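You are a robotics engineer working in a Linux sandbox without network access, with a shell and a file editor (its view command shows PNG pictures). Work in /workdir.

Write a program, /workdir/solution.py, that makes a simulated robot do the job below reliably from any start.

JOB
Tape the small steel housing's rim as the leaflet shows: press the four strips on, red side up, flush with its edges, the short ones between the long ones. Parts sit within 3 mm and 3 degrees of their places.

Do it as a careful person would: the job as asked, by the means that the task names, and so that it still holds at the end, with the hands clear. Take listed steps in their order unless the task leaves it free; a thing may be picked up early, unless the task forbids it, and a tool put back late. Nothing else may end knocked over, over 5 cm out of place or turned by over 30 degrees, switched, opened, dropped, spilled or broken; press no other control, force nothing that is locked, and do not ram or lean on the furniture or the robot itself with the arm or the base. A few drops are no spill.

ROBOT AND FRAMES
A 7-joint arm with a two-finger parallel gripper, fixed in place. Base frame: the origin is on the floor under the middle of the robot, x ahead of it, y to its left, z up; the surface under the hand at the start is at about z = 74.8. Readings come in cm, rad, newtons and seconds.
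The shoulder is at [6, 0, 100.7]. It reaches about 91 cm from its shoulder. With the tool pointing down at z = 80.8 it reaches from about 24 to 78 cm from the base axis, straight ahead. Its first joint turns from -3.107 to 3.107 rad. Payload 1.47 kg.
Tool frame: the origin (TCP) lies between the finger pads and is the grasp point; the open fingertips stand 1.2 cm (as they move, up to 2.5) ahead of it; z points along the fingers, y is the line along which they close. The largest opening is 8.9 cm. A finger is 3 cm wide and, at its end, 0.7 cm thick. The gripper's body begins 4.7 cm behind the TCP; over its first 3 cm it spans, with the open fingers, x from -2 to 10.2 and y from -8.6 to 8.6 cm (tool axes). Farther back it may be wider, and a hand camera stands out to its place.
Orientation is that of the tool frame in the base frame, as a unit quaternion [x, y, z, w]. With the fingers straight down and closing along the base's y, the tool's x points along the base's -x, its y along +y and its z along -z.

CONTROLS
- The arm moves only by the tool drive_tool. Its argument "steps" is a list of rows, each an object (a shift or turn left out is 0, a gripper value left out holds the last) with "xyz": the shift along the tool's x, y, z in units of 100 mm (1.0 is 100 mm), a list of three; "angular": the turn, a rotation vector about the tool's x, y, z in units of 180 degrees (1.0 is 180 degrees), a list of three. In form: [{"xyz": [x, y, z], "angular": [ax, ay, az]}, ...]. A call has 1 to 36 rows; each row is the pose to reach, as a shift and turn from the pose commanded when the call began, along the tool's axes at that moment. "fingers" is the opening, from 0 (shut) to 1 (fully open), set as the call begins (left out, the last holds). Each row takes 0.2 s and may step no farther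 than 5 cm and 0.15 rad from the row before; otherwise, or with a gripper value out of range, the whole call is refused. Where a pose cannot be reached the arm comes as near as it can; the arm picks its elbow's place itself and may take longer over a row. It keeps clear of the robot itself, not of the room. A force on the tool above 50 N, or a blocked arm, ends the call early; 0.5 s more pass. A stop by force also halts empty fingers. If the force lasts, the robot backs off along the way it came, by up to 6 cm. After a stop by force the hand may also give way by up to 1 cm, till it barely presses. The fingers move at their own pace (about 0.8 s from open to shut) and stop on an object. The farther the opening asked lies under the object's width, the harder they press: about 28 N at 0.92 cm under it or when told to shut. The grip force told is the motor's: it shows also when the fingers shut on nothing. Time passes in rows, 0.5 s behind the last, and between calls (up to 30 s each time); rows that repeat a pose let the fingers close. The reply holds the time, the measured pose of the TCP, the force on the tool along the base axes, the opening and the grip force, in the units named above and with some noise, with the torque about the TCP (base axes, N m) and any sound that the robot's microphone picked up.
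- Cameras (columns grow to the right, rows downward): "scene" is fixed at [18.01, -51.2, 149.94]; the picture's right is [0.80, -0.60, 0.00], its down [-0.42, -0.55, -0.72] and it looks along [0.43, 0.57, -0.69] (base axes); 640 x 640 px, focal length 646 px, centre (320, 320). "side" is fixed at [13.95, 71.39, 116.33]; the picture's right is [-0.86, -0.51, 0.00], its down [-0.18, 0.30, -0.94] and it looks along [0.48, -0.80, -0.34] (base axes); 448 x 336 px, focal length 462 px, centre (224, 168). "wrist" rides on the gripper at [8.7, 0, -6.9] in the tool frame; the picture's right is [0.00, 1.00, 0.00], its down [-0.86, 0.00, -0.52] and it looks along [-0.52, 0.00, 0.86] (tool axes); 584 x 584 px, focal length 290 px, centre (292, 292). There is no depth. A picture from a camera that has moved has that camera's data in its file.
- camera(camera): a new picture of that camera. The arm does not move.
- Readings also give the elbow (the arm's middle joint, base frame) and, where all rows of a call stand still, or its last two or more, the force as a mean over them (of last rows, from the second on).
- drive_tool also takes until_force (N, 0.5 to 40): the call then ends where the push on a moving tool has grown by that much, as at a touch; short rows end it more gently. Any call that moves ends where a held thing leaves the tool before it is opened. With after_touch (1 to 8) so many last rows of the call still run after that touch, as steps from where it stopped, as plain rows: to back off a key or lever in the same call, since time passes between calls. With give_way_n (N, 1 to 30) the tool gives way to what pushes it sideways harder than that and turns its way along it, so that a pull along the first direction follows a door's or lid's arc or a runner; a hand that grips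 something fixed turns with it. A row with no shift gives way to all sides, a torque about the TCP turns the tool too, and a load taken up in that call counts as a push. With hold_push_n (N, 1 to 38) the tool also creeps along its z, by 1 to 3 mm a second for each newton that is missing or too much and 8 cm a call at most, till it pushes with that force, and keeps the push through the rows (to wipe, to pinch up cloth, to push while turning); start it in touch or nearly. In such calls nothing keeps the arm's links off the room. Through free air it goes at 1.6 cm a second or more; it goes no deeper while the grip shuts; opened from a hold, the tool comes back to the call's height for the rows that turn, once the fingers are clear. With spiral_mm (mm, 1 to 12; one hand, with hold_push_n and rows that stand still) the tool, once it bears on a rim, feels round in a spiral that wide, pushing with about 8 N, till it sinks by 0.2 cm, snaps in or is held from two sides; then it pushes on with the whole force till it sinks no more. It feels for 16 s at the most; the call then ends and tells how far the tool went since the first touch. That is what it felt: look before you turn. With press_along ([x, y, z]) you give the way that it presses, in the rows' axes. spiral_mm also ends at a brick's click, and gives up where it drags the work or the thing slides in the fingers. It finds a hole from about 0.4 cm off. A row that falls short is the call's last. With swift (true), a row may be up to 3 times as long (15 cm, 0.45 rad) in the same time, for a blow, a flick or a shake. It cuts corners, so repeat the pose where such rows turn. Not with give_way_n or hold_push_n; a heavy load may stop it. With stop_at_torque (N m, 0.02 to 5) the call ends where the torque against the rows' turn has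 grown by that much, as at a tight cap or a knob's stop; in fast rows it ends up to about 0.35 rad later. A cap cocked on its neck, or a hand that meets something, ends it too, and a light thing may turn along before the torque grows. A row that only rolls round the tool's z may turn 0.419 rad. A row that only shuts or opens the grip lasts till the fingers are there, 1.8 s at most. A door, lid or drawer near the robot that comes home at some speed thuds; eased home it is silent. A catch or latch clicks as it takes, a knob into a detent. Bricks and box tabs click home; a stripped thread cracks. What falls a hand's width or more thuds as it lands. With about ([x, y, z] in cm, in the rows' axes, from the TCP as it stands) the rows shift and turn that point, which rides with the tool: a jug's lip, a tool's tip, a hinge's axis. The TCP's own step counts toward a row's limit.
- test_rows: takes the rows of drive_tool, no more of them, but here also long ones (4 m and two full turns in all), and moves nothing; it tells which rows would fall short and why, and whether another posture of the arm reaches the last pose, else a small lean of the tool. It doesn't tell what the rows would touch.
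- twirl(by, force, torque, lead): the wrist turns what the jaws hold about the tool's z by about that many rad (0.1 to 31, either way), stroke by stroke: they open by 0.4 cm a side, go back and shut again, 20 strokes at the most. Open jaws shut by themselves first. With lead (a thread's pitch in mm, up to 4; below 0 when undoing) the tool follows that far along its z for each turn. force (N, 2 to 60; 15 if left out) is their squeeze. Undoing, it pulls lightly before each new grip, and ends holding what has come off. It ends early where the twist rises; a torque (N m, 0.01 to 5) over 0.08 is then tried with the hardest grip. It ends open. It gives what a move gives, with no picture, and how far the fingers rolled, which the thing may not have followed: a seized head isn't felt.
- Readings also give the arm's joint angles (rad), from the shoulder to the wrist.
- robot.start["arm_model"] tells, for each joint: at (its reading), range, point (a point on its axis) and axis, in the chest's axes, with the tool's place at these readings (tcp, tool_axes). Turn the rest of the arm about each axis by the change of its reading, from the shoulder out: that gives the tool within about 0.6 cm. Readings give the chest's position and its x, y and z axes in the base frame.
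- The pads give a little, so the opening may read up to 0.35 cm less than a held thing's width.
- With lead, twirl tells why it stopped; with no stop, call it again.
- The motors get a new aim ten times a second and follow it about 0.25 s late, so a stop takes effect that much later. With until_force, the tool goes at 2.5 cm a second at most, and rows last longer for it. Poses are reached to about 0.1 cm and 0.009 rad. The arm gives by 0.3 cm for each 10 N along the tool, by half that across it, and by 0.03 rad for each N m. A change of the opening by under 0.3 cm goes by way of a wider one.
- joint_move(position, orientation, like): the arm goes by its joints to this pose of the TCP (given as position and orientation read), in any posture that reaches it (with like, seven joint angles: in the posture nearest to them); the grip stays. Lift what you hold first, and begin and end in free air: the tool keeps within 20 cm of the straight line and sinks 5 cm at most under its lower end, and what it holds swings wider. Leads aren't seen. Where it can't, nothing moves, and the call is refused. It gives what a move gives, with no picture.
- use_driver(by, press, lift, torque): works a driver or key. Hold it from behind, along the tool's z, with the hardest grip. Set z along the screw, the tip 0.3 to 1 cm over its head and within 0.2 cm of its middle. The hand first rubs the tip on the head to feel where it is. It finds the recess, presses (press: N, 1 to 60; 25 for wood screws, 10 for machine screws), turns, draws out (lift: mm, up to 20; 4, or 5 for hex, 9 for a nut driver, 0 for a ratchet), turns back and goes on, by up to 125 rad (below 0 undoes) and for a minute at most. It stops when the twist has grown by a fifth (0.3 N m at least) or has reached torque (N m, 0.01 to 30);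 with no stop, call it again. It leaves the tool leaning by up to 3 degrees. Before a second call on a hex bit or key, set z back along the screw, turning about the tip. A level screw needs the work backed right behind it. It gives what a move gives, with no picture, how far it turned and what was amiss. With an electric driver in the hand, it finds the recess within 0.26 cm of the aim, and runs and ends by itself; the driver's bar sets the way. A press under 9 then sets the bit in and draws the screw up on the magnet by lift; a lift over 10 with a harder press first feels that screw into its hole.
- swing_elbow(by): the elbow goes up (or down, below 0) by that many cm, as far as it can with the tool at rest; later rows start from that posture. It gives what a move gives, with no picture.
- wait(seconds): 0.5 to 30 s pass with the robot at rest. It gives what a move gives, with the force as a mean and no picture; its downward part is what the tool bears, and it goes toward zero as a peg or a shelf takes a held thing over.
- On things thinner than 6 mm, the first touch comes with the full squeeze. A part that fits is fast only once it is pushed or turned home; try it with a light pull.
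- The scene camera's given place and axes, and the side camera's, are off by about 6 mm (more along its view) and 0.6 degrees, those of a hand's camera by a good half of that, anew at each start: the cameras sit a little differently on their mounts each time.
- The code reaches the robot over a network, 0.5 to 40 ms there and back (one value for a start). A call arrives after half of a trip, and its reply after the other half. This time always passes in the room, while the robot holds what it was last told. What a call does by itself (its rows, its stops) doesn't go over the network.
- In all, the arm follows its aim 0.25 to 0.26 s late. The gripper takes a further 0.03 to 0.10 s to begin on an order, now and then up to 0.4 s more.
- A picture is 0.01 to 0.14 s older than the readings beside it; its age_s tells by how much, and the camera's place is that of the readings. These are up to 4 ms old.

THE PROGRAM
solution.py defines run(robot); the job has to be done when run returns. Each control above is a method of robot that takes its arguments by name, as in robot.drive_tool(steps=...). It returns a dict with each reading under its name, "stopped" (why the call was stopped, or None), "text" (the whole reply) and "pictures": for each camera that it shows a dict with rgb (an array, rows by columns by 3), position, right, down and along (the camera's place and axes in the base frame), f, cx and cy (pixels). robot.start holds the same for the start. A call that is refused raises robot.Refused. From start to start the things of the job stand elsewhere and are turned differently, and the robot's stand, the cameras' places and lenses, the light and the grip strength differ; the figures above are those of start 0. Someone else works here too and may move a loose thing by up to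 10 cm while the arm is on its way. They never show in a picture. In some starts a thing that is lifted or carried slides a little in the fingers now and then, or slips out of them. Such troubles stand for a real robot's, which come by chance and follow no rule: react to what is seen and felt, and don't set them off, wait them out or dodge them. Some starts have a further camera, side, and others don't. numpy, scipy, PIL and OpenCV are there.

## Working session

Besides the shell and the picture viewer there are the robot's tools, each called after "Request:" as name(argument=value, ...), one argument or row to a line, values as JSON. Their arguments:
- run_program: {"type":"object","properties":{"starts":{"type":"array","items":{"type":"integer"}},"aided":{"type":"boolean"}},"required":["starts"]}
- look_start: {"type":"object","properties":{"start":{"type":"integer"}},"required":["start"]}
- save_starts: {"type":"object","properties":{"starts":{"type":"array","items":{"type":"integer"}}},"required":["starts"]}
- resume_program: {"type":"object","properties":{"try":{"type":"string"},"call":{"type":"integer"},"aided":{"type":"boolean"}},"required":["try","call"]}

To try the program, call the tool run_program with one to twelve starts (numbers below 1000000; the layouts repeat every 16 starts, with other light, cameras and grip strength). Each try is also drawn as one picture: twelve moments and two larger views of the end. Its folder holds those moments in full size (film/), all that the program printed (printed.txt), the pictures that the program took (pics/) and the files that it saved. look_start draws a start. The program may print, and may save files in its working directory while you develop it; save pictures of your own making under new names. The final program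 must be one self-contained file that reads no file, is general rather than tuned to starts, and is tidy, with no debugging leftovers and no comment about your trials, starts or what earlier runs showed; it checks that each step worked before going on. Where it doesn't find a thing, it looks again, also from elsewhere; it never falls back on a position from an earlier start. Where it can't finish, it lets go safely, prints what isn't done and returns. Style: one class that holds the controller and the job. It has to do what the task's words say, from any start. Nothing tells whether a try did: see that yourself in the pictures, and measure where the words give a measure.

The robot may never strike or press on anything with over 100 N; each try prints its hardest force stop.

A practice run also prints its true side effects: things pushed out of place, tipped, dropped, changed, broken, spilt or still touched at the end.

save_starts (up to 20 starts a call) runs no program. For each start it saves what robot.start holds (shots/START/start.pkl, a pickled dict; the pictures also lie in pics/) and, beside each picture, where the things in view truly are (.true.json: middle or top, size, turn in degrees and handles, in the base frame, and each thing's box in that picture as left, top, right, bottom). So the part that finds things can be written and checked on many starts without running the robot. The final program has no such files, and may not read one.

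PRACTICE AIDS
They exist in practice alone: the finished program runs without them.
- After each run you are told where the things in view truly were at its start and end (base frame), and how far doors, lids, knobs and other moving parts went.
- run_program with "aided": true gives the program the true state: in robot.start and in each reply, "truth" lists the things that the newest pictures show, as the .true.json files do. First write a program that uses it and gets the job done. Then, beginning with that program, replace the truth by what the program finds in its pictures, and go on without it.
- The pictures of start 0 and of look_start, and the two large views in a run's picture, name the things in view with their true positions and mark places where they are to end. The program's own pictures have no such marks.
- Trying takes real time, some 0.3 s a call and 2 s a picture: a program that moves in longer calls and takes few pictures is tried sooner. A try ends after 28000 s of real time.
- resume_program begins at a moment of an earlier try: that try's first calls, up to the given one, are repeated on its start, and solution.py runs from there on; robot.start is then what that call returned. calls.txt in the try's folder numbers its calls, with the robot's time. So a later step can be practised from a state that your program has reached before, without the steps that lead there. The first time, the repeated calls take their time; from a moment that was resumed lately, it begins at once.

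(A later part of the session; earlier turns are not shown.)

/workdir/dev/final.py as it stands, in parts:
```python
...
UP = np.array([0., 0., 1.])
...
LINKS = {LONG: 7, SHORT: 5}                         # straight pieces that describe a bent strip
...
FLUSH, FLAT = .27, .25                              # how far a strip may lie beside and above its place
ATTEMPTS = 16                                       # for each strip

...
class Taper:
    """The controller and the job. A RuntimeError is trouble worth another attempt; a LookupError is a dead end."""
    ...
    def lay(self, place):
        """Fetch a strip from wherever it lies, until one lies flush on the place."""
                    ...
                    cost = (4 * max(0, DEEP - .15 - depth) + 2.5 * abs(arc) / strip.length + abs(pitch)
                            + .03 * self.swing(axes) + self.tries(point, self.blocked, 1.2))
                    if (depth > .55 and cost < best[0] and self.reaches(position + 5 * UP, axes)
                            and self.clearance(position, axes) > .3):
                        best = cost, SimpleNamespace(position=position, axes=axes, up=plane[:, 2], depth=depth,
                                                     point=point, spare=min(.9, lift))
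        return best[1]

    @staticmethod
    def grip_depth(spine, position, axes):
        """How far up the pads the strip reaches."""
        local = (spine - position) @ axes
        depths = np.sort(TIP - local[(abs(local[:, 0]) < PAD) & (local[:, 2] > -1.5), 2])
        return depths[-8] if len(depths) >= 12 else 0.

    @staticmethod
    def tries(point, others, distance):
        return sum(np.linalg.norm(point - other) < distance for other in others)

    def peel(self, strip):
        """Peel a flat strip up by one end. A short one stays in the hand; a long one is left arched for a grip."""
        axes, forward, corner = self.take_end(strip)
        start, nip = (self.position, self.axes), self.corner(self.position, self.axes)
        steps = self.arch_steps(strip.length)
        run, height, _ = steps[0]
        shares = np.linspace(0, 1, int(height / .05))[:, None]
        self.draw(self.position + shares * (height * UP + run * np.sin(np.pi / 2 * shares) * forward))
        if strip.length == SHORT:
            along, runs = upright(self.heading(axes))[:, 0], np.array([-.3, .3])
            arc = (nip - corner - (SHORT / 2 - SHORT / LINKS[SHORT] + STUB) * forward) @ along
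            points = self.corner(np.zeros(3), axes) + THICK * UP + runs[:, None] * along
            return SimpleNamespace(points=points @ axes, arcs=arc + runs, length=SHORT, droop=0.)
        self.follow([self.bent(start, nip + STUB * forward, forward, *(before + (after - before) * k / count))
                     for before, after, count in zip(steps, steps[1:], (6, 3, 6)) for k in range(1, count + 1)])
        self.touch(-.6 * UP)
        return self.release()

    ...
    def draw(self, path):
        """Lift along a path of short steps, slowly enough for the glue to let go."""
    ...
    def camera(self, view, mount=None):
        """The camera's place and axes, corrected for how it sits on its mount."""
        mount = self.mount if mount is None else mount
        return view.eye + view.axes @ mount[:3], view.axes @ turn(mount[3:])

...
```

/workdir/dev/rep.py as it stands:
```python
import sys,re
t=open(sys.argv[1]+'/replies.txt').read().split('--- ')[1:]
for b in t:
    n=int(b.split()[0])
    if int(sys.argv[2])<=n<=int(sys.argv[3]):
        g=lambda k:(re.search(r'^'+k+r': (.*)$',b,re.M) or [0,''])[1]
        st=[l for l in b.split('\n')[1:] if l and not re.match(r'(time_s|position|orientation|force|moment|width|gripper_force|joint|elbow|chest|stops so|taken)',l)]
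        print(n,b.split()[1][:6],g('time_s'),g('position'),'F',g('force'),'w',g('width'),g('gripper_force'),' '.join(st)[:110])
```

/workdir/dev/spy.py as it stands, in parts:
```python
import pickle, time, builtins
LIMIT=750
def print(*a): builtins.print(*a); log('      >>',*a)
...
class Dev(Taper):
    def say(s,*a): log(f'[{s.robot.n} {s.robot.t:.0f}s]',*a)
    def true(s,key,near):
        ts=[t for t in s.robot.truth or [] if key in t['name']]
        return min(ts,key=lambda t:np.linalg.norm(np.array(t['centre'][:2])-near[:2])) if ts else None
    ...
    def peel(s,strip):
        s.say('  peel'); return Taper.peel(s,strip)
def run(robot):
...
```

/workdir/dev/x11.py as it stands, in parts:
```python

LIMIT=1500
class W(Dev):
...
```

View /tmp/m.png

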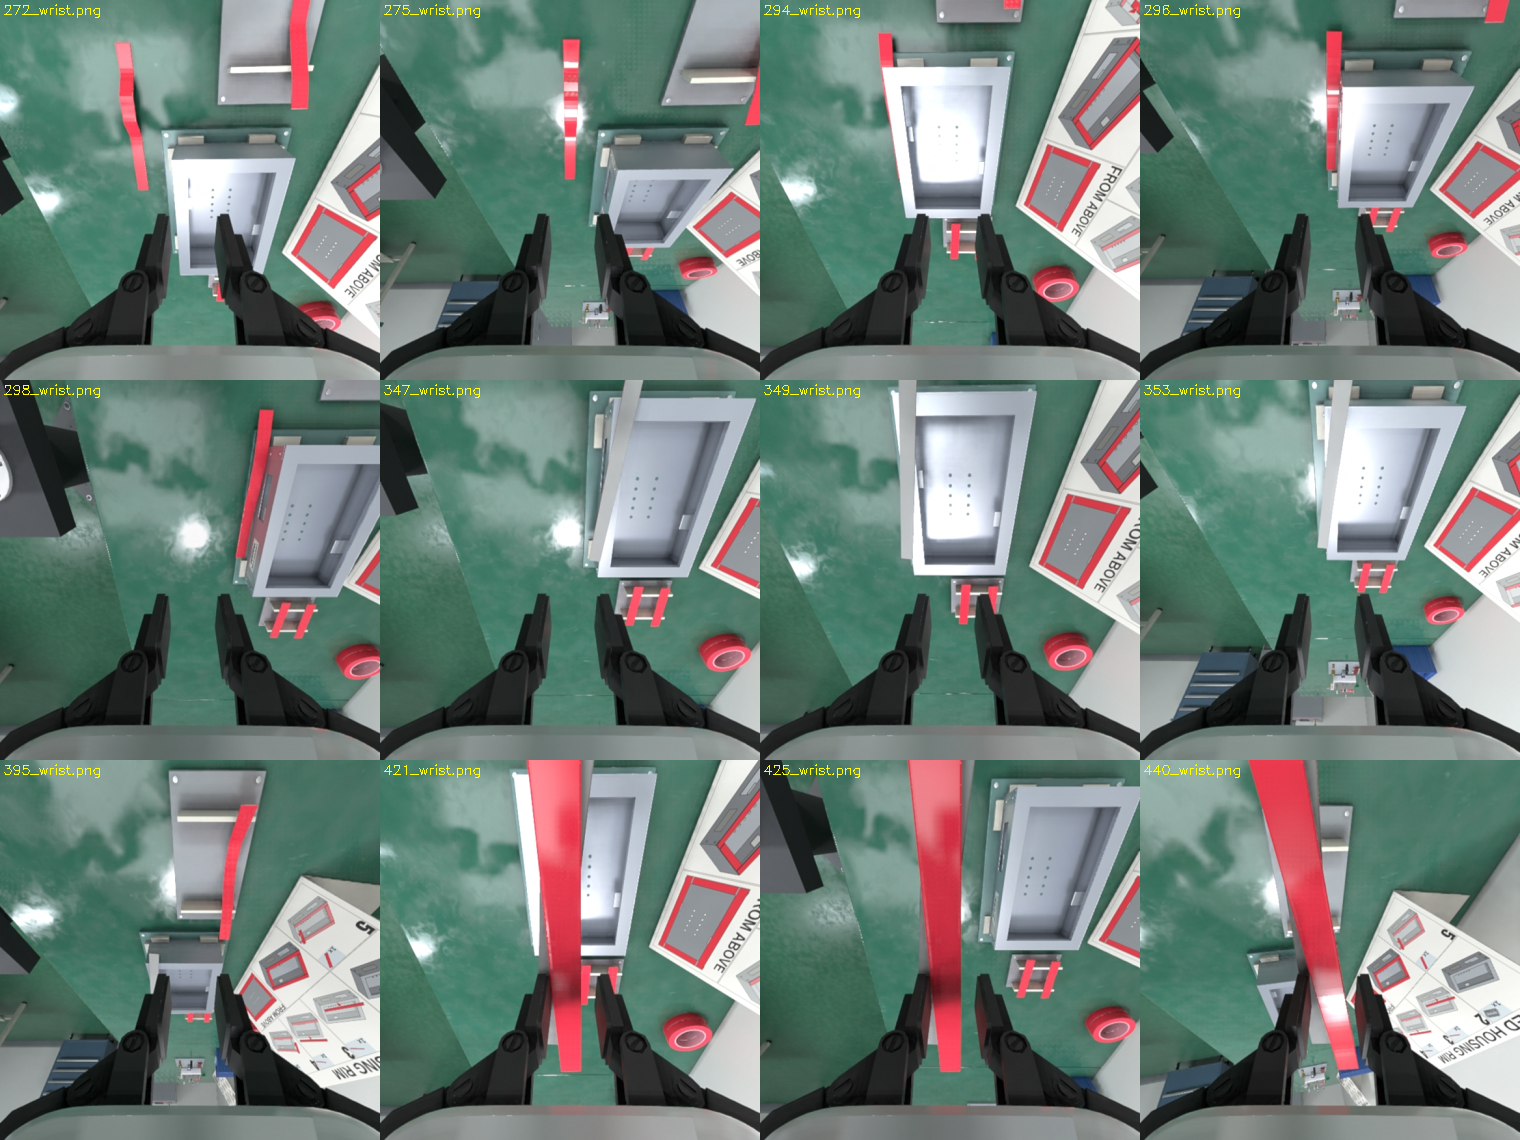

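```bash
cd /workdir; for d in runs/0[4-6]*; do n=$(grep -c "slipped" $d/printed.txt 2>/dev/null); [ "$n" != "0" ] && [ -n "$n" ] && echo -n "$(basename $d):$n "; done; echo; grep -h "left the tool" runs/0[4-6]*/log.txt | head -5
```

```text
046_start0:2 046_start5:2 046_start7:2 050_start1:3 050_start7:1 050_start9:1 053_start7:2 055_start7:2 056_start7:2 057_start7:3 058_start7:2 059_start4:2 060_start4:2 063_start10:4 067_start100:2 067_start101:2 068_start104:7 068_start105:2 068_start113:6 068_start115:1 
   !! 126 238.0 stopped in row 9: the held thing left the tool; the commanded pose is  [44.48, 23.24, 81.45]
   !! 221 377.6 stopped in row 4: the held thing left the tool; the commanded pose is  [45.5, -23.84, 79.33]
   !! 135 303.6 stopped in row 7: the held thing left the tool; the commanded pose is  [44.74, 17.74, 81.28]
   !! 30 129.3 stopped in row 9: the held thing left the tool; the commanded pose is  [45.32, 15.2, 81.59]
   !! 33 66.5 stopped in row 6: the held thing left the tool; the commanded pose is  [58.65, 27.42, 83.24]
```

```bash
cd /workdir; python - <<'EOF'
p='dev/final.py'; s=open(p).read()
s=s.replace('''        run, height, _ = steps[0]
        shares = np.linspace(0, 1, int(height / .05))[:, None]
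        self.draw(self.position + shares * (height * UP + run * np.sin(np.pi / 2 * shares) * forward))
''','''        heights = np.arange(0, steps[0, 1], .06)[:, None]
        self.draw(self.position + heights * UP + self.peel_run(strip.length, heights) * forward)
''')
s=s.replace('''    @staticmethod
    def arch_steps(length):
        """Run, height and tilt of the nipped end: peeled up to the middle, then set down short of where it lay."""
        free = (LINKS[length] + 1) // 2 * length / LINKS[length]
        height = .57 * free
        run = free - np.sqrt((free - .37) ** 2 - height ** 2)
''','''    @staticmethod
    def peel_run(length, height):
        """How far a nipped end moves inward as it rises, so that the strip is neither stretched nor pushed."""
        radius = .7 * length / LINKS[length]
        return .6 * (np.hypot(height, radius) - radius)

    def arch_steps(self, length):
        """Run, height and tilt of the nipped end: peeled up to the middle, then set down short of where it lay."""
        height = .37 * length
        run = self.peel_run(length, height)
''')
s=s.replace("ATTEMPTS = 16 ","ATTEMPTS = 30 ")
open(p,'w').write(s)
p='dev/spy.py'; s=open(p).read()
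s=s.replace("LIMIT=750","LIMIT=1500")
s=s.replace("s.say('  peel'); return Taper.peel(s,strip)","s.say('  peel'); h=Taper.peel(s,strip); s.robot.camera(camera='scene'); t=s.true('strip',s.position); t and s.say('  peeled',t['foot_top_z']); return h")
open(p,'w').write(s)
EOF
grep -n "ATTEMPTS =" dev/final.py; cat dev/final.py dev/spy.py > solution.py
```

```text
26:ATTEMPTS = 30                                       # for each strip
```

Request:
run_program(
  starts=[100,101,104,105,113,115],
  aided=true,
)

```text
start 100: the program ran to its end; ended at 605 s after 402 calls; force stops 0; side effects: none; picture: runs/081_start100/film.png
truly, at the start (base frame, cm): long foam tape strip middle [58.9, 30.1, 77.7], turned -90.0 degrees; long foam tape strip middle [64.9, 28.5, 77.7], turned -90.0 degrees; short foam tape strip middle [58.8, -22.5, 78.1], turned -91.0 degrees; short foam tape strip middle [64.8, -22.9, 78.1], turned -88.0 degrees; small steel housing middle [57.3, 0.3, 78.7], turned -90.0 degrees
truly, at the end (base frame, cm): long foam tape strip middle [50.3, 0.3, 82.3], turned -90.0 degrees; long foam tape strip middle [64.2, 0.3, 82.3], turned -90.0 degrees; short foam tape strip middle [57.3, 11.3, 82.3], turned -180.0 degrees; short foam tape strip middle [57.4, -10.7, 82.3], turned 0.0 degrees; small steel housing middle [57.4, 0.3, 78.7], turned -90.0 degrees; taping leaflet middle [83.4, 0.2, 87.3], turned -90.0 degrees
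near long strip: the strip slipped out of the fingers; trying again
near long strip: it is not flush with the rim; laying it again
far long strip: the strip slipped out of the fingers; trying again
far long strip: it is not flush with the rim; laying it again
all four strips are on

start 101: the program crashed; ended at 2717 s after 1501 calls; force stops 0; side effects: none; picture: runs/081_start101/film.png
truly, at the start (base frame, cm): long foam tape strip middle [63.9, 20.1, 77.7], turned -90.0 degrees; long foam tape strip middle [69.9, 18.5, 77.7], turned -90.0 degrees; short foam tape strip middle [63.8, -32.5, 78.1], turned -91.0 degrees; short foam tape strip middle [69.8, -32.9, 78.1], turned -88.0 degrees
truly, at the end (base frame, cm): long foam tape strip middle [56.8, -24.0, 84.2], turned -79.0 degrees; long foam tape strip middle [70.4, -20.5, 84.1], turned -83.0 degrees; short foam tape strip middle [59.6, 1.4, 75.9], turned -1.0 degrees; short foam tape strip middle [69.2, -34.9, 77.1], turned -85.0 degrees; small steel housing middle [63.8, -23.3, 80.7], turned -79.0 degrees; taping leaflet middle [88.9, -18.9, 87.3], turned -86.0 degrees
ousing was not found; trying again
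left short strip: the fingers did not catch the strip; trying again
left short strip: the fingers did not catch the strip; trying again
left short strip: the fingers did not catch the strip; trying again
left short strip: the fingers did not catch the strip; trying again
left short strip: the fingers did not catch the strip; trying again
left short strip: the fingers did not catch the strip; trying again
Traceback (most recent call last):
  File "solution.py", line 1233, in run
    h=Dev(Spy(robot)); h.run()
                       ~~~~~^^
  File "solution.py", line 89, in run
    self.tape(place)
    ~~~~~~~~~^^^^^^^
  File "solution.py", line 102, in tape
    self.lay(place)
    ~~~~~~~~^^^^^^^
  File "solution.py", line 122, in lay
    hold = self.pick(self.find_strip(place.length))
                     ~~~~~~~~~~~~~~~^^^^^^^^^^^^^^
  File "solution.py", line 1198, in find_strip
    x=Taper.find_strip(s,length); s.say('strip',s.local(x.shape[:3]),np.degrees(x.shape[3:]).round(0)); return x
  File "solution.py", line 626, in find_strip
    views = self.look(spot, self.facing(heading), height)
  File "solution.py", line 1190, in look
    v=Taper.look(s,*a,**k); s.lastviews=v; return v
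  File "solution.py", line 902, in look
    self.rise()
    ~~~~~~~~~^^
  File "solution.py", line 1077, in rise
    self.travel(self.within_reach(self.position + (gap - 6) * UP, self.axes), step=1.5)
    ~~~~~~~~~~~^^^^^^^^^^^^^^^^^^^^^^^^^^^^^^^^^^^^^^^^^^^^^^^^^^^^^^^^^^^^^^^^^^^^^^^^
  File "solution.py", line 1043, in travel
    stopped = self.move(position, axes, step)
  File "solution.py", line 1035, in move
    stopped = self.follow(poses + poses[-1:], **options)
  File "solution.py", line 1207, in follow
    return Taper.follow(s,poses,**k)
           ~~~~~~~~~~~~^^^^^^^^^^^^^
  File "solution.py", line 1023, in follow
    return self.command(self.robot.drive_tool, steps=rows, **options)
           ~~~~~~~~~~~~^^^^^^^^^^^^^^^^^^^^^^^^^^^^^^^^^^^^^^^^^^^^^^
  File "solution.py", line 1008, in command
    self.note(tool(**arguments))
              ~~~~^^^^^^^^^^^^^
  File "solution.py", line 1174, in g
    if s.n>LIMIT: raise SystemError('dev limit')
                  ^^^^^^^^^^^^^^^^^^^^^^^^^^^^^^
SystemError: dev limit

start 104: the program ran to its end; ended at 442 s after 321 calls; force stops 0; side effects: none; picture: runs/081_start104/film.png
truly, at the start (base frame, cm): long foam tape strip middle [58.9, 30.1, 77.7], turned -90.0 degrees; long foam tape strip middle [64.9, 28.5, 77.7], turned -90.0 degrees; short foam tape strip middle [58.8, -22.5, 78.1], turned -91.0 degrees; short foam tape strip middle [64.8, -22.9, 78.1], turned -88.0 degrees; small steel housing middle [57.3, 0.3, 78.7], turned -90.0 degrees
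truly, at the end (base frame, cm): long foam tape strip middle [50.3, 0.4, 82.3], turned -89.0 degrees; long foam tape strip middle [64.3, 0.4, 82.3], turned -89.0 degrees; short foam tape strip middle [57.3, 11.4, 82.3], turned -180.0 degrees; short foam tape strip middle [57.4, -10.6, 82.3], turned 1.0 degrees; small steel housing middle [57.3, 0.4, 78.7], turned -90.0 degrees; taping leaflet middle [87.4, -4.7, 87.3], turned -91.0 degrees
right short strip: the strip slipped out of the fingers; trying again
all four strips are on

start 105: the program ran to its end; ended at 412 s after 302 calls; force stops 0; side effects: none; picture: runs/081_start105/film.png
truly, at the start (base frame, cm): long foam tape strip middle [63.9, 15.1, 77.7], turned -90.0 degrees; long foam tape strip middle [69.9, 13.5, 77.7], turned -90.0 degrees; short foam tape strip middle [63.8, -37.5, 78.1], turned -91.0 degrees; short foam tape strip middle [69.8, -37.9, 78.1], turned -89.0 degrees
truly, at the end (base frame, cm): long foam tape strip middle [55.3, -14.7, 82.3], turned -90.0 degrees; long foam tape strip middle [69.3, -14.6, 82.3], turned -89.0 degrees; short foam tape strip middle [62.3, -3.7, 82.3], turned -180.0 degrees; short foam tape strip middle [62.4, -25.7, 82.3], turned 0.0 degrees; small steel housing middle [62.3, -14.7, 78.7], turned -90.0 degrees; taping leaflet middle [88.2, -12.0, 87.3], turned -101.0 degrees
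all four strips are on

start 113: the program ran to its end; ended at 404 s after 303 calls; force stops 0; side effects: none; picture: runs/081_start113/film.png
truly, at the start (base frame, cm): long foam tape strip middle [63.9, 20.1, 77.7], turned -90.0 degrees; long foam tape strip middle [69.9, 18.5, 77.7], turned -90.0 degrees; short foam tape strip middle [63.8, -32.5, 78.1], turned -91.0 degrees; short foam tape strip middle [69.8, -32.9, 78.1], turned -89.0 degrees; small steel housing middle [62.3, -9.7, 78.7], turned -90.0 degrees
truly, at the end (base frame, cm): long foam tape strip middle [55.4, -9.7, 82.3], turned -90.0 degrees; long foam tape strip middle [69.4, -9.8, 82.3], turned -89.0 degrees; short foam tape strip middle [62.3, 1.2, 82.3], turned 180.0 degrees; short foam tape strip middle [62.4, -20.7, 82.3], turned 0.0 degrees; small steel housing middle [62.4, -9.7, 78.7], turned -90.0 degrees; taping leaflet middle [89.9, -4.7, 87.3], turned -97.0 degrees
all four strips are on

start 115: the program ran to its end; ended at 461 s after 333 calls; force stops 0; side effects: none; picture: runs/081_start115/film.png
truly, at the start (base frame, cm): long foam tape strip middle [63.9, 20.1, 77.7], turned -90.0 degrees; long foam tape strip middle [69.9, 18.5, 77.7], turned -90.0 degrees; short foam tape strip middle [63.8, -32.5, 78.1], turned -91.0 degrees; short foam tape strip middle [69.8, -32.9, 78.1], turned -88.0 degrees; small steel housing middle [62.3, -9.7, 78.7], turned -90.0 degrees
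truly, at the end (base frame, cm): long foam tape strip middle [55.4, -9.8, 82.3], turned -90.0 degrees; long foam tape strip middle [69.3, -9.8, 82.3], turned -90.0 degrees; short foam tape strip middle [62.3, 1.2, 82.3], turned -180.0 degrees; short foam tape strip middle [62.6, -20.8, 82.3], turned 0.0 degrees; small steel housing middle [62.4, -9.8, 78.7], turned -90.0 degrees; taping leaflet middle [87.4, 0.1, 87.3], turned -86.0 degrees
far long strip: the strip slipped out of the fingers; trying again
all four strips are on
```

```bash
cd /workdir; cut -c1-190 runs/081_start101/log.txt | head -90
```

```text
[27 47s] housing [62.31 -9.68 82.17] -89.91 [ 0.07 -0.19  0.34]
[33 54s] find at [-27.   2.  -4.] [(23.8, 1.0, 1.0), (23.8, 1.0, 1.0)]
[33 54s] strip [-29.86   1.65  -6.96] [ 90.  -0. -30. -38. -19.   7.  33.  34.  25.]
[38 66s] picked arcs [0.6 3.8] depth [0.46 1.74] head 90.0 1.87 13.9
[51 90s]   settled 6 [-0.04 -0.05 -0.1 ] [ 0.08 -0.24  0.07]
[52 90s]   hand low rel [ 0.03 -2.22  0.98] -90.0 6 [-0.12  2.08] 1.87 14.4
[60 99s] INSPECT near long strip [0.15 0.14] H [62.34 -9.68] -89.78 seen [-0.08 -0.08] yaw -0.2 top 0.34 m 1.0 true (array([-0.1 , -0.07]), -90.0, [82.2, 82.5], [62.4, -9.7])
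[105 152s] INSPECT near long strip [0.17 0.06] H [62.4  -9.67] -89.8 seen [-0.07 -0.13] yaw -0.2 top 0.26 m 0.92 true (array([-0.1 , -0.08]), -90.0, [82.2, 82.4], [62.4, -9.7])
[111 159s] find at [-28.2    7.6   -4.46] [(23.8, 1.0, 1.0)]
[111 159s] strip [-28.12   7.61  -7.04] [ 91.  -0. -27. -34. -33.  -8.  18.  37.  31.]
[116 171s] picked arcs [-3.6 -0.4] depth [1.57 0.36] head 91.0 1.89 13.1
   !! 117 173.4 stopped in row 6: the held thing left the tool; the commanded pose is  [69.84, 16.65, 83.34]
      >> far long strip: the strip slipped out of the fingers; trying again
[117 173s] DROP at [-26.3    7.53   1.17] holding False
[118 173s]      long  [-27.15   7.59  -4.87] -90.0 17 [74.8, 79.9]
[128 184s] find at [-26.32   7.67  -6.  ] [(23.8, 0.98, 1.0)]
[128 184s] strip [-27.47   7.63  -6.71] [ 90.  -0. -11. -18. -34. -18.  10.  38.  40.]
[136 215s] picked arcs [-2.5  0.7] depth [1.61 0.42] head 91.0 1.87 12.2
[149 234s]   settled 8 [-0.03  0.36 -0.  ] [0.08 0.08 0.45]
[150 234s]   hand low rel [0.02 0.94 0.38] -89.0 13 [-0.22  0.98] 1.87 12.3
[158 243s] INSPECT far long strip [0.51 0.98] H [62.41 -9.62] -89.63 seen [0.01 0.51] yaw 0.3 top 1.18 m 1.0 true (array([0.1 , 0.45]), -89.0, [82.2, 83.4], [62.3, -9.6])
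      >> far long strip: it is not flush with the rim; laying it again
[164 248s] find at [ 0.07  6.99 -0.  ] [(23.8, 0.98, 1.0)]
[164 248s] strip [-0.44  6.98  0.68] [ 91.  -1.  -2.   1.  17. -13.  -3.   0.  -0.]
[171 281s] picked arcs [-2.4  0.6] depth [1.41 1.1 ] head 91.0 1.92 14.1
      >> far long strip: the hand met something on its way; trying again
[173 286s] DROP at [0.8  7.12 3.4 ] holding True
[174 286s]      long  [ 0.13 -6.92  0.13] -90.0 4 [82.2, 82.5]
[174 286s]      long  [0.02 7.19 1.23] -90.0 7 [83.1, 83.8]
[184 296s] find at [ 0.78  7.01 -6.  ] [(23.8, 1.0, 1.0)]
[184 296s] strip [0.09 7.09 1.39] [91. -8. -0.  2.  3. -3. -2.  0. -0.]
      >> far long strip: the strip slipped out of the fingers; trying again
[190 317s] DROP at [0.41 7.22 6.96] holding False
[191 317s]      long  [ 0.14 -6.12  0.23] -90.0 5 [82.2, 82.5]
[191 317s]      long  [0.13 8.08 1.33] -90.0 5 [83.3, 83.7]
[200 326s] find at [ 0.38  7.11 -6.  ] [(23.8, 0.99, 0.97)]
[200 326s] strip [0.08 8.04 1.21] [90. -5.  0. -1. -0.  0.  0.  0. -0.]
      >> far long strip: the strip slipped out of the fingers; trying again
[206 350s] DROP at [0.07 8.24 8.32] holding False
[207 350s]      long  [ 0.05 -4.22  0.23] -90.0 5 [82.2, 82.5]
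[207 350s]      long  [0.14 9.88 1.33] -90.0 5 [83.3, 83.7]
[216 360s] find at [ 0.05  8.12 -6.  ] [(23.8, 1.0, 1.0), (23.8, 0.99, 1.0)]
[216 360s] strip [ 0.04 -4.22  0.26] [90. -3. -1.  1.  0.  0.  0. -2.  2.]
[216 360s]   peel
[220 374s]   nip True 2.01 [ 9.32 -4.28  0.03] [-1.0, 0.5, -0.6]
[223 378s]   nip False 1.13 [ 9.3  -4.17  0.26] [-0.4, 1.0, 1.1]
[226 383s]   nip False 1.21 [ 9.36 -4.25  0.28] [0.8, 0.7, 0.4]
[229 392s]   nip True 1.85 [ 9.3  -4.34  0.12] [-0.1, 0.4, -0.3]
      >> far long strip: the strip slipped out of the fingers; trying again
[230 399s] DROP at [ 9.68 -4.32  5.21] holding False
[231 399s]      long  [ 0.05 -4.32  0.23] -90.0 4 [82.2, 82.6]
[231 399s]      short [22.89  1.24 -4.07] -91.0 0 [77.9, 78.2]
[240 409s] find at [10.09 -4.34 -6.  ] [(23.8, 1.0, 0.63), (23.8, 1.0, 0.63), (11.4, 1.0, 0.72)]
[246 417s] find at [ 0.12 -4.37  0.12] [(23.8, 1.0, 1.0), (23.8, 1.0, 1.0), (23.8, 1.0, 1.0)]
[246 417s] strip [ 0.08 -4.38  0.27] [90. -3. -1.  2. -1.  0.  0.  1. -1.]
[246 417s]   peel
[250 429s]   nip True 1.82 [-9.03 -4.3   0.13] [0.0, -0.1, 1.9]
   !! 251 432.5 stopped in row 15: the held thing left the tool; the commanded pose is [58.15, 0.05, 85.81]
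      >> far long strip: the strip slipped out of the fingers; trying again
[251 432s] DROP at [-9.7  -4.2   3.64] holding False
[252 432s]      long  [ 0.15 -4.42  0.23] -90.0 5 [82.2, 82.6]
[261 442s] find at [-9.84 -4.31 -6.  ] [(23.8, 1.0, 0.56), (23.8, 1.0, 0.56)]
[267 450s] find at [0.12 9.75 1.12] [(23.8, 1.0, 0.82), (23.8, 1.0, 1.0)]
[267 450s] strip [0.15 9.75 1.21] [90. -5. -3. -0.  0.  1.  0. -0.  1.]
      >> far long strip: the strip slipped out of the fingers; trying again
[274 482s] DROP at [ 0.13  9.73 10.8 ] holding False
[275 482s]      long  [ 0.16 -2.92  0.23] -89.0 5 [82.2, 82.7]
[275 482s]      long  [-0.05 11.19  1.43] -89.0 5 [83.4, 83.8]
[284 492s] find at [ 0.11  9.87 -6.  ] [(23.8, 1.0, 0.95), (23.8, 1.0, 0.87)]
[284 492s] strip [ 0.1  -2.92  0.2 ] [91. -3. -4.  1. -0.  2. -1. -1.  3.]
   !! 290 518.9 stopped in row 36: the held thing left the tool; the commanded pose is [59.39, -9.74, 91.16]
      >> far long strip: the strip slipped out of the fingers; trying again
[290 519s] DROP at [ 0.1  -3.03  8.99] holding False
[291 519s]      long  [ 0.06 -2.82  6.33] -89.0 26 [87.6, 89.3]
[291 519s]      long  [0.14 9.88 0.23] -89.0 26 [81.5, 83.2]
[300 529s] find at [-0.02 -2.97 -6.  ] [(23.8, 0.98, 1.0)]
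[300 529s] strip [0.01 7.08 0.62] [90. -2. -3. -2. -3. -2. -2. -3. -1.]
[319 581s] picked arcs [-8.9 -6. ] depth [1.42 1.32] head 90.0 2.04 15.8
      >> far long strip: the hand met something on its way; trying again
[321 588s] DROP at [7.52 7.02 3.57] holding True
[322 588s]      long  [ 4.13 -7.14  0.73] -91.0 3 [82.2, 83.6]
[322 588s]      long  [2.82 7.07 0.93] -90.0 3 [82.3, 83.8]
[322 588s]      short [23.32  7.23 -4.07] -88.0 0 [77.9, 78.2]
[332 598s] find at [ 7.53  7.02 -6.  ] [(23.8, 1.0, 0.85)]
[338 606s] find at [2.86 7.03 0.86] [(23.8, 1.0, 1.0)]
[338 606s] strip [2.82 7.04 0.86] [91. -3. -4. -3. -3. -3. -3. -3. -2.]
[345 642s] picked arcs [-10.6  -7.6] depth [1.53 0.82] head 91.0 2.1 17.0
   !! 347 645.4 stopped in row 5: the held thing left the tool; the commanded pose is  [67.33, -20.9, 103.12]
      >> far long strip: the strip slipped out of the fingers; trying again
[347 645s] DROP at [11.31  4.84 20.95] holding False
```

View /workdir/runs/081_start101/film.png

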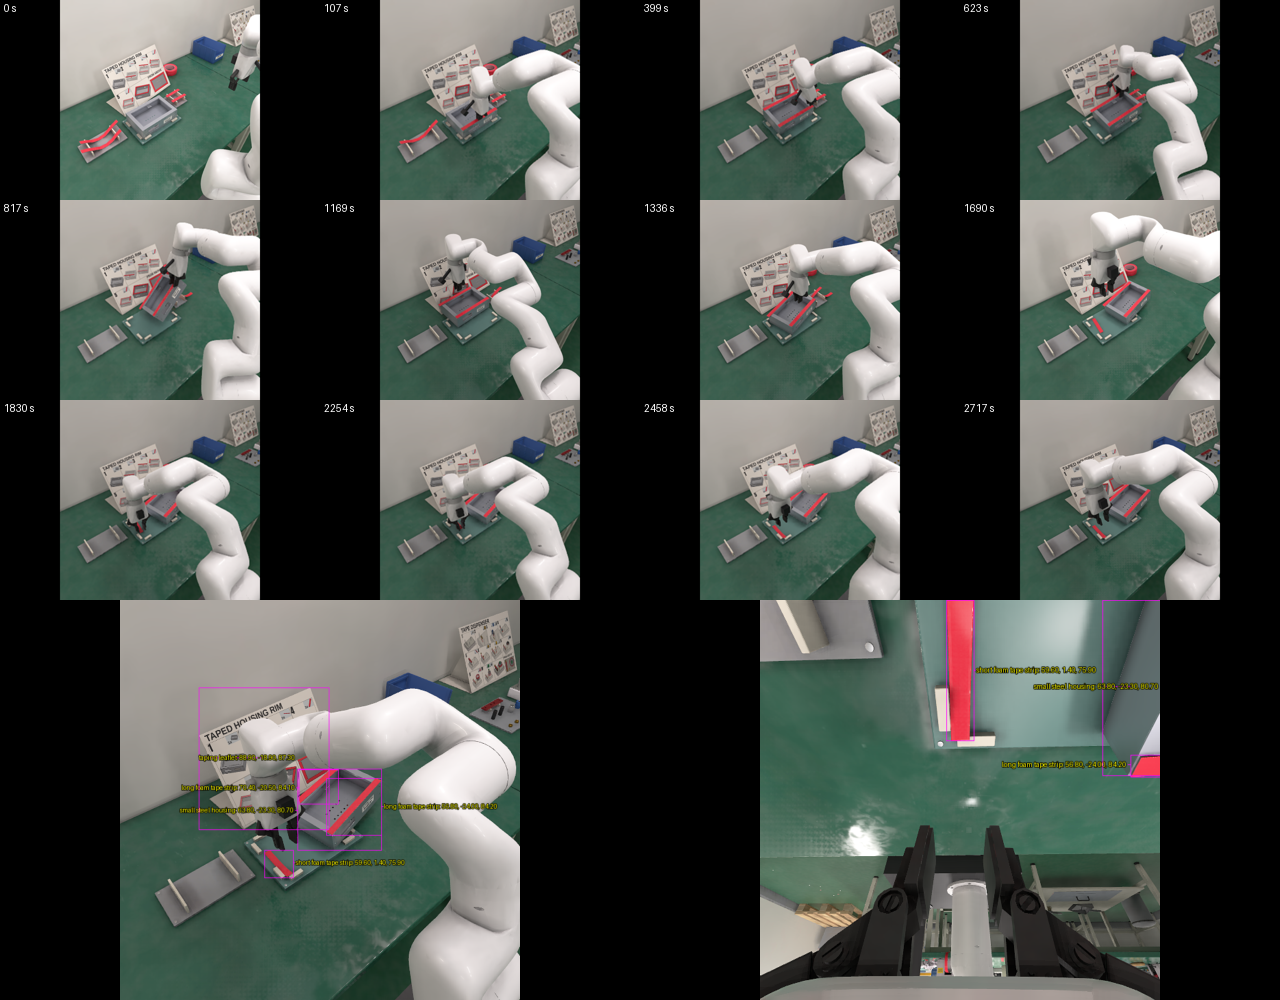

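```bash
cd /workdir; python dev/rep.py runs/081_start101 165 191 | cut -c1-170; for r in 100 104 115; do echo == $r; grep -vE "settled|hand low|find at" runs/081_start$r/log.txt | cut -c1-150; done
```

```text
165 drive_ 253.9 [69.75, -10.02, 87.7] F [-0.1, -0.4, -0.7] w 3.02 0.1 
166 drive_ 254.8 [69.47, -9.96, 87.24] F [1.4, -0.7, -0.6] w 3.02 0.0 
167 drive_ 259.7 [69.19, -9.99, 84.09] F [0.4, 0.8, -0.5] w 3.02 0.0 
168 drive_ 261.4 [69.24, -9.99, 84.12] F [3.9, -0.7, -0.1] w 1.99 17.1 mean force: [2.33, -0.37, -0.14]
169 drive_ 265.2 [69.24, -10.11, 85.15] F [-0.2, 1.0, -0.5] w 1.99 16.5 stopped in row 16: the force on the tool changed by as much as was asked; the commanded pose now l
170 drive_ 272.9 [69.11, -10.0, 88.62] F [0.2, 0.3, -0.6] w 1.92 13.5 
171 drive_ 280.6 [69.24, -9.98, 92.23] F [-0.2, 0.4, -0.7] w 1.92 14.1 
172 drive_ 284.6 [69.43, -10.36, 85.7] F [-1.3, 0.9, 4.9] w 1.89 13.5 
173 drive_ 285.5 [69.54, -10.38, 85.57] F [-3.6, 2.6, 13.7] w 1.89 13.5 
174 camera   F  w   
175 drive_ 286.5 [69.5, -10.43, 85.59] F [1.4, 0.7, 0.5] w 1.89 13.5 stopped in row 2: the force on the tool changed by as much as was asked; the commanded pose now lies 
176 drive_ 288.0 [69.39, -10.51, 85.57] F [0.0, -0.7, -0.6] w 3.36 0.0 mean force: [0.4, -0.03, 0.17]
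177 drive_ 289.5 [69.42, -10.34, 88.59] F [0.4, 0.6, 0.1] w 3.36 0.1 
178 drive_ 290.7 [69.42, -10.35, 88.59] F [-0.7, 0.0, 0.0] w 2.92 0.0 mean force: [-0.01, -0.21, -0.11]
179 drive_ 292.6 [74.22, -11.93, 103.44] F [-0.9, -0.9, 0.0] w 2.92 0.2 
180 camera   F  w   
181 drive_ 294.4 [62.62, -4.29, 102.27] F [-0.5, 0.9, 0.0] w 2.92 0.0 
182 camera   F  w   
183 drive_ 296.1 [52.59, -11.86, 103.59] F [0.4, 0.6, -1.2] w 2.92 0.1 
184 camera   F  w   
185 drive_ 299.6 [69.44, -10.06, 87.49] F [-0.4, 0.2, 0.4] w 2.92 0.1 
186 drive_ 300.5 [69.53, -10.13, 87.58] F [-0.6, 0.0, 0.4] w 2.92 0.0 
187 drive_ 305.2 [69.51, -9.96, 84.74] F [-0.8, 0.2, 0.9] w 2.92 0.1 
188 drive_ 306.9 [69.49, -9.96, 84.75] F [-0.9, 0.5, -0.6] w 2.04 16.4 mean force: [-0.2, 0.0, 0.06]
189 drive_ 314.7 [69.53, -9.96, 88.3] F [-1.3, 0.1, -6.6] w 2.12 17.0 
190 drive_ 316.7 [69.64, -9.99, 89.13] F [-0.2, 1.0, 0.2] w 1.47 0.1 stopped in row 7: the force on the tool changed by as much as was asked; the commanded pose now lies 
191 camera   F  w   
== 100
[27 46s] housing [57.31  0.34 82.19] -90.01 [0.2  0.01 0.21]
[33 53s] strip [-29.9    1.53  -6.95] [ 90.   0. -32. -37. -18.   7.  33.  34.  26.]
[38 67s] picked arcs [0.6 3.9] depth [0.46 1.79] head 90.0 1.88 13.4
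   !! 39 69.3 stopped in row 6: the held thing left the tool; the commanded pose is  [58.88, 32.27, 83.28]
      >> near long strip: the strip slipped out of the fingers; trying again
[39 69s] DROP at [-31.93   1.56   1.09] holding False
[40 69s]      long  [-31.76   1.48  -5.09] -90.0 26 [74.8, 79.3]
[40 69s]      long  [-28.16   7.58  -4.49] -90.0 7 [74.8, 80.7]
[50 81s] strip [-31.34   1.44  -6.6 ] [ 90.  -0. -46. -31.  -1.  25.  31.  -1. -10.]
[58 112s] picked arcs [-0.9  2.3] depth [0.37 1.78] head 90.0 1.88 13.2
[74 137s] INSPECT near long strip [0.27 2.27] H [57.28  0.29] -89.95 seen [-0.02 -0.27] yaw 0.0 top 2.47 m 1.0 true (array([-0.  , -0.29]), -90.0, [82
      >> near long strip: it is not flush with the rim; laying it again
[80 142s] strip [ 0.17 -7.02  1.88] [ 90.   1.   3.  -2.  17.  22. -15. -21.  -5.]
[87 172s] picked arcs [-1.4  1.7] depth [0.8  1.94] head 90.0 1.87 11.1
[99 186s] INSPECT near long strip [0.18 0.99] H [57.37  0.31] -89.83 seen [-0.1  -0.13] yaw -0.1 top 1.19 m 1.0 true (array([-0.1 , -0.08]), -90.0, [8
[143 239s] INSPECT near long strip [0.1  0.03] H [57.34  0.28] -89.81 seen [-0.08 -0.03] yaw -0.1 top 0.23 m 1.0 true (array([-0.1 , -0.08]), -90.0, [
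[149 246s] strip [-28.16   7.63  -7.01] [ 90.  -0. -28. -34. -34.  -7.  18.  38.  32.]
[156 261s] picked arcs [-3.6 -0.4] depth [1.61 0.39] head 90.0 1.86 13.5
   !! 158 264.9 stopped in row 9: the held thing left the tool; the commanded pose is  [65.07, 26.56, 93.79]
      >> far long strip: the strip slipped out of the fingers; trying again
[158 265s] DROP at [-26.26   7.82  11.6 ] holding False
[159 265s]      long  [-26.8    7.65  -4.89] -90.0 21 [74.8, 79.8]
[168 275s] strip [-27.22   7.65  -6.71] [ 90.   0.  -6. -12. -33. -20.   6.  36.  44.]
[176 306s] picked arcs [-2.6  0.6] depth [1.72 0.45] head 90.0 1.88 11.2
[196 331s] INSPECT far long strip [0.32 1.26] H [57.19  0.26] -89.85 seen [0.09 0.3 ] yaw 0.0 top 1.46 m 0.92 true (array([0.1 , 0.28]), -90.0, [82.2,
      >> far long strip: it is not flush with the rim; laying it again
[202 337s] strip [-0.32  7.1   1.54] [ 90.  -0.   1.  -1.  24.   1. -22.  -3.   1.]
[209 366s] picked arcs [-1.4  1.5] depth [1.38 1.45] head 90.0 1.88 10.7
[221 381s] INSPECT far long strip [0.23 1.2 ] H [57.37  0.29] -89.93 seen [-0.22 -0.02] yaw -0.0 top 1.4 m 1.0 true (array([-0.3 , -0.01]), -90.0, [82
[265 434s] INSPECT far long strip [0.24 0.13] H [57.38  0.29] -89.94 seen [-0.22  0.04] yaw -0.0 top 0.33 m 1.0 true (array([-0.2 , -0.01]), -90.0, [8
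[271 440s] strip [22.74  1.36 -4.09] [88.  2. -2. -1.  1.  0. -1.]
[275 451s] picked arcs [-1.6  1.3] depth [1.45 1.47] head 88.0 1.86 10.9
[296 478s] INSPECT left short strip [0.08 0.16] H [57.43  0.3 ] -89.91 seen [-0.08  0.  ] yaw 0.1 top 0.36 m 1.0 true (array([-0.08,  0.  ]), -180.0, 
[330 516s] INSPECT left short strip [0.1  0.02] H [57.41  0.28] -90.07 seen [-0.09  0.03] yaw 0.2 top 0.22 m 1.0 true (array([-0.11,  0.  ]), -180.0, 
[336 523s] strip [23.17  7.42 -4.07] [91.  1. -0. -0. -1.  1.  2.]
[340 533s] picked arcs [-1.2  1.7] depth [1.22 1.26] head -89.0 1.87 10.8
[364 561s] INSPECT right short strip [ 0.08 -0.07] H [57.43  0.28] -89.91 seen [-0.04 -0.01] yaw -0.7 top 0.13 m 0.99 true (array([-0.02, -0.  ]), 0.0
[398 600s] INSPECT right short strip [0.08 0.04] H [57.44  0.26] -89.95 seen [-0.04  0.  ] yaw -0.6 top 0.24 m 1.0 true (array([-0.01, -0.  ]), 0.0, [
      >> all four strips are on
[402 604s] END near long strip (array([-0.1 ,  0.01]), -90.0, [82.2, 82.4], [57.4, 0.3])
[402 604s] END far long strip (array([-0.2 , -0.01]), -90.0, [82.2, 82.4], [57.4, 0.3])
[402 604s] END left short strip (array([-0.09,  0.  ]), -180.0, [82.2, 82.4], [57.4, 0.3])
[402 604s] END right short strip (array([-0.01, -0.  ]), 0.0, [82.2, 82.4], [57.4, 0.3])
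== 104
[27 46s] housing [57.31  0.33 82.19] -89.83 [ 0.12 -0.13  0.28]
[33 53s] strip [-29.83   1.69  -7.11] [ 90.  -0. -32. -37. -19.   7.  32.  34.  26.]
[39 67s] picked arcs [0.9 4.2] depth [0.36 1.79] head 90.0 1.88 16.8
[56 95s] INSPECT near long strip [ 0.08 -0.01] H [57.32  0.32] -89.83 seen [-0.01  0.03] yaw 0.3 top 0.19 m 1.0 true (array([-0.  ,  0.02]), -90.0, [8
[100 148s] INSPECT near long strip [ 0.08 -0.01] H [57.24  0.31] -89.67 seen [0.01 0.03] yaw 0.3 top 0.19 m 1.0 true (array([-0.  ,  0.04]), -90.0, [8
[106 155s] strip [-28.12   7.83  -6.99] [ 91.  -0. -28. -33. -34.  -7.  19.  37.  33.]
[113 169s] picked arcs [-3.9 -0.6] depth [1.82 0.46] head 91.0 1.87 16.5
[131 194s] INSPECT far long strip [0.17 0.11] H [57.27  0.33] -89.61 seen [ 0.01 -0.01] yaw 0.8 top 0.31 m 1.0 true (array([ 0.  , -0.05]), -89.0, [82
[175 247s] INSPECT far long strip [0.17 0.17] H [57.33  0.39] -89.77 seen [ 0.02 -0.  ] yaw 0.7 top 0.37 m 1.0 true (array([ 0.  , -0.03]), -89.0, [82
[181 254s] strip [22.9   1.39 -4.07] [89.  1. -2. -0.  0. -1.  0.]
[185 265s] picked arcs [-1.6  1.3] depth [1.37 1.39] head 89.0 1.88 17.0
[205 291s] INSPECT left short strip [0.08 0.  ] H [57.33  0.41] -89.9 seen [0.06 0.03] yaw 0.2 top 0.2 m 1.0 true (array([0.12, 0.  ]), -180.0, [82.2,
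[239 329s] INSPECT left short strip [ 0.08 -0.02] H [57.27  0.4 ] -89.69 seen [0.06 0.03] yaw 0.2 top 0.18 m 1.0 true (array([0.06, 0.  ]), -180.0, [8
[245 336s] strip [23.33  7.4  -3.96] [92.  1.  1. -0. -1.  2. -1.]
[249 346s] picked arcs [-1.2  1.7] depth [1.32 1.35] head -88.0 1.89 16.5
   !! 251 350.1 stopped in row 3: the held thing left the tool; the commanded pose is  [64.76, -23.22, 87.35]
      >> right short strip: the strip slipped out of the fingers; trying again
[251 350s] DROP at [23.66  7.36  5.16] holding False
[252 350s]      short [23.54  7.6  -4.09] -92.0 1 [77.9, 78.2]
[261 360s] strip [23.59  7.55 -4.01] [89.  2.  2. -1. -0.  1. -1.]
[267 380s] picked arcs [-1.1  1.8] depth [1.45 1.48] head -91.0 1.91 15.7
[283 400s] INSPECT right short strip [ 0.12 -0.  ] H [57.19  0.37] -89.64 seen [0.08 0.05] yaw 0.4 top 0.2 m 1.0 true (array([ 0.03, -0.  ]), 1.0, [82
[317 437s] INSPECT right short strip [0.13 0.1 ] H [57.22  0.38] -89.65 seen [0.09 0.05] yaw 0.4 top 0.3 m 1.0 true (array([ 0.03, -0.  ]), 1.0, [82.2
      >> all four strips are on
[321 442s] END near long strip (array([-0.  ,  0.04]), -89.0, [82.2, 82.4], [57.3, 0.4])
[321 442s] END far long strip (array([ 0.  , -0.04]), -89.0, [82.2, 82.4], [57.3, 0.4])
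[321 442s] END left short strip (array([0.07, 0.  ]), -180.0, [82.2, 82.4], [57.3, 0.4])
[321 442s] END right short strip (array([ 0.03, -0.  ]), 1.0, [82.2, 82.4], [57.3, 0.4])
== 115
[27 46s] housing [62.3  -9.67 82.19] -90.02 [-0.15  0.31  0.73]
[33 53s] strip [-29.89   1.59  -6.95] [ 90.  -0. -30. -38. -18.   7.  33.  34.  25.]
[38 66s] picked arcs [0.6 3.9] depth [0.49 1.82] head 89.0 1.87 13.6
[60 100s] INSPECT near long strip [0.07 0.01] H [62.29 -9.61] -90.0 seen [-0.04 -0.03] yaw 0.1 top 0.21 m 1.0 true (array([-0.,  0.]), -90.0, [82.2, 8
[104 152s] INSPECT near long strip [0.05 0.07] H [62.35 -9.65] -90.1 seen [-0.04 -0.01] yaw -0.0 top 0.27 m 1.0 true (array([-0.  , -0.01]), -90.0, [8
[110 158s] strip [-28.13   7.51  -6.9 ] [ 90.  -0. -25. -34. -34.  -7.  18.  39.  30.]
[115 171s] picked arcs [-3.6 -0.4] depth [1.72 0.51] head 90.0 1.87 13.9
   !! 117 174.5 stopped in row 9: the held thing left the tool; the commanded pose is  [69.99, 16.46, 92.86]
      >> far long strip: the strip slipped out of the fingers; trying again
[117 174s] DROP at [-26.12   7.59  10.67] holding False
[118 174s]      long  [-30.16   7.4   -4.59] -92.0 10 [74.8, 80.4]
[127 184s] strip [-30.11   7.43  -6.88] [ 88.   0. -34. -38. -15.  10.  35.  30.  20.]
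[136 216s] picked arcs [0.3 3.5] depth [0.54 1.8 ] head 88.0 1.89 13.3
[154 241s] INSPECT far long strip [0.12 0.08] H [62.39 -9.69] -90.1 seen [-0.07 -0.06] yaw -0.2 top 0.28 m 1.0 true (array([-0.1 , -0.09]), -90.0, [82
[198 294s] INSPECT far long strip [0.13 0.03] H [62.38 -9.7 ] -89.93 seen [-0.08 -0.04] yaw -0.3 top 0.23 m 1.0 true (array([-0.1 , -0.11]), -90.0, [8
[204 300s] strip [22.73  1.4  -3.93] [88.  1.  2. -1.  1.  1. -4.]
[208 311s] picked arcs [-1.5  1.4] depth [1.32 1.36] head 88.0 1.87 13.5
[232 341s] INSPECT left short strip [0.07 0.01] H [62.39 -9.72] -89.94 seen [-0.06 -0.  ] yaw -0.1 top 0.21 m 1.0 true (array([-0.09,  0.  ]), 180.0, 
[266 379s] INSPECT left short strip [ 0.07 -0.01] H [62.41 -9.73] -89.86 seen [-0.07 -0.  ] yaw -0.2 top 0.19 m 1.0 true (array([-0.07,  0.  ]), 180.0
[272 386s] strip [23.15  7.36 -4.09] [92.  2. -1.  0. -0.  1.  1.]
[277 398s] picked arcs [-1.4  1.5] depth [1.32 0.83] head -88.0 1.89 13.8
[295 420s] INSPECT right short strip [0.09 0.01] H [62.41 -9.74] -89.85 seen [ 0.07 -0.06] yaw 0.0 top 0.21 m 1.0 true (array([ 0.07, -0.1 ]), 0.0, [8
[329 457s] INSPECT right short strip [0.09 0.01] H [62.44 -9.78] -89.75 seen [ 0.07 -0.06] yaw 0.0 top 0.21 m 1.0 true (array([ 0.15, -0.  ]), 0.0, [8
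      >> all four strips are on
[333 461s] END near long strip (array([-0.  ,  0.03]), -90.0, [82.2, 82.4], [62.4, -9.8])
[333 461s] END far long strip (array([-0.1 , -0.03]), -90.0, [82.2, 82.4], [62.4, -9.8])
[333 461s] END left short strip (array([-0.05,  0.  ]), -180.0, [82.2, 82.4], [62.4, -9.8])
[333 461s] END right short strip (array([ 0.15, -0.  ]), 0.0, [82.2, 82.4], [62.4, -9.8])
```

```bash
cd /workdir; python dev/rep.py runs/081_start101 137 153 | cut -c1-170; python - <<'EOF'
import re,glob,numpy as np
for f in sorted(glob.glob('runs/0[5-8]*/replies.txt')):
    if '081_start101' in f or re.search(r'07[1-9]|080',f): continue
    t=open(f).read().split('--- ')[1:]; prev=None
    for b in t:
        g=lambda k:(re.search(r'^'+k+r': (.*)$',b,re.M) or [0,''])[1]
        if not g('position'): continue
        p=np.array(eval(g('position'))); F=eval(g('force')); gf=float(g('gripper_force')); w=float(g('width'))
        if prev is not None and prev[1]>5 and prev[2]>1.55 and p[2]-prev[0][2]>.1 and ('changed by' in b or F[2]<-2.5):
            print(f[5:17],b.split()[0],p,F,w,re.search(r'stopped in row \d+|$',b)[0])
        prev=p,gf,w
EOF
```

```text
137 drive_ 216.9 [69.9, 17.16, 91.72] F [0.1, 0.1, -0.1] w 1.87 11.7 
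138 drive_ 218.3 [69.86, 17.12, 95.54] F [-0.3, 0.2, 0.1] w 1.87 12.3 
139 drive_ 221.6 [69.37, -8.41, 95.41] F [0.4, 0.3, 0.6] w 1.87 12.1 
140 drive_ 225.5 [69.35, -10.17, 85.37] F [-0.2, 0.2, 0.1] w 1.87 12.4 
141 drive_ 226.4 [69.45, -10.42, 84.95] F [1.1, -0.4, 0.8] w 1.87 12.6 
142 drive_ 227.4 [69.33, -10.36, 84.89] F [-0.8, -0.6, -0.1] w 1.87 12.1 
143 drive_ 228.3 [69.44, -10.36, 84.92] F [-1.9, -0.3, 1.4] w 1.87 12.0 
144 drive_ 229.2 [69.49, -10.36, 84.94] F [-3.3, 1.0, -0.3] w 1.87 12.4 
145 drive_ 230.3 [69.38, -10.62, 84.97] F [1.2, -1.5, -0.3] w 1.87 12.3 
146 drive_ 231.2 [69.43, -10.22, 84.96] F [-0.5, -0.5, 0.7] w 1.87 12.6 
147 drive_ 232.2 [69.46, -10.51, 84.84] F [-1.2, -0.3, 1.7] w 1.87 12.5 
148 drive_ 233.1 [69.41, -10.52, 84.96] F [1.9, -1.6, -0.5] w 1.87 11.7 
149 drive_ 234.0 [69.38, -10.04, 84.92] F [0.6, 1.7, 0.8] w 1.87 12.3 
150 camera   F  w   
151 drive_ 235.4 [69.4, -10.28, 84.92] F [0.0, 0.2, 1.1] w 3.36 0.0 mean force: [-0.17, 0.07, 0.11]
152 drive_ 236.9 [69.37, -10.22, 87.98] F [-0.7, 0.4, -0.3] w 3.36 0.0 
153 drive_ 238.0 [69.34, -10.24, 87.96] F [-0.7, -0.5, -0.1] w 3.02 0.0 mean force: [-0.03, -0.11, -0.16]
```

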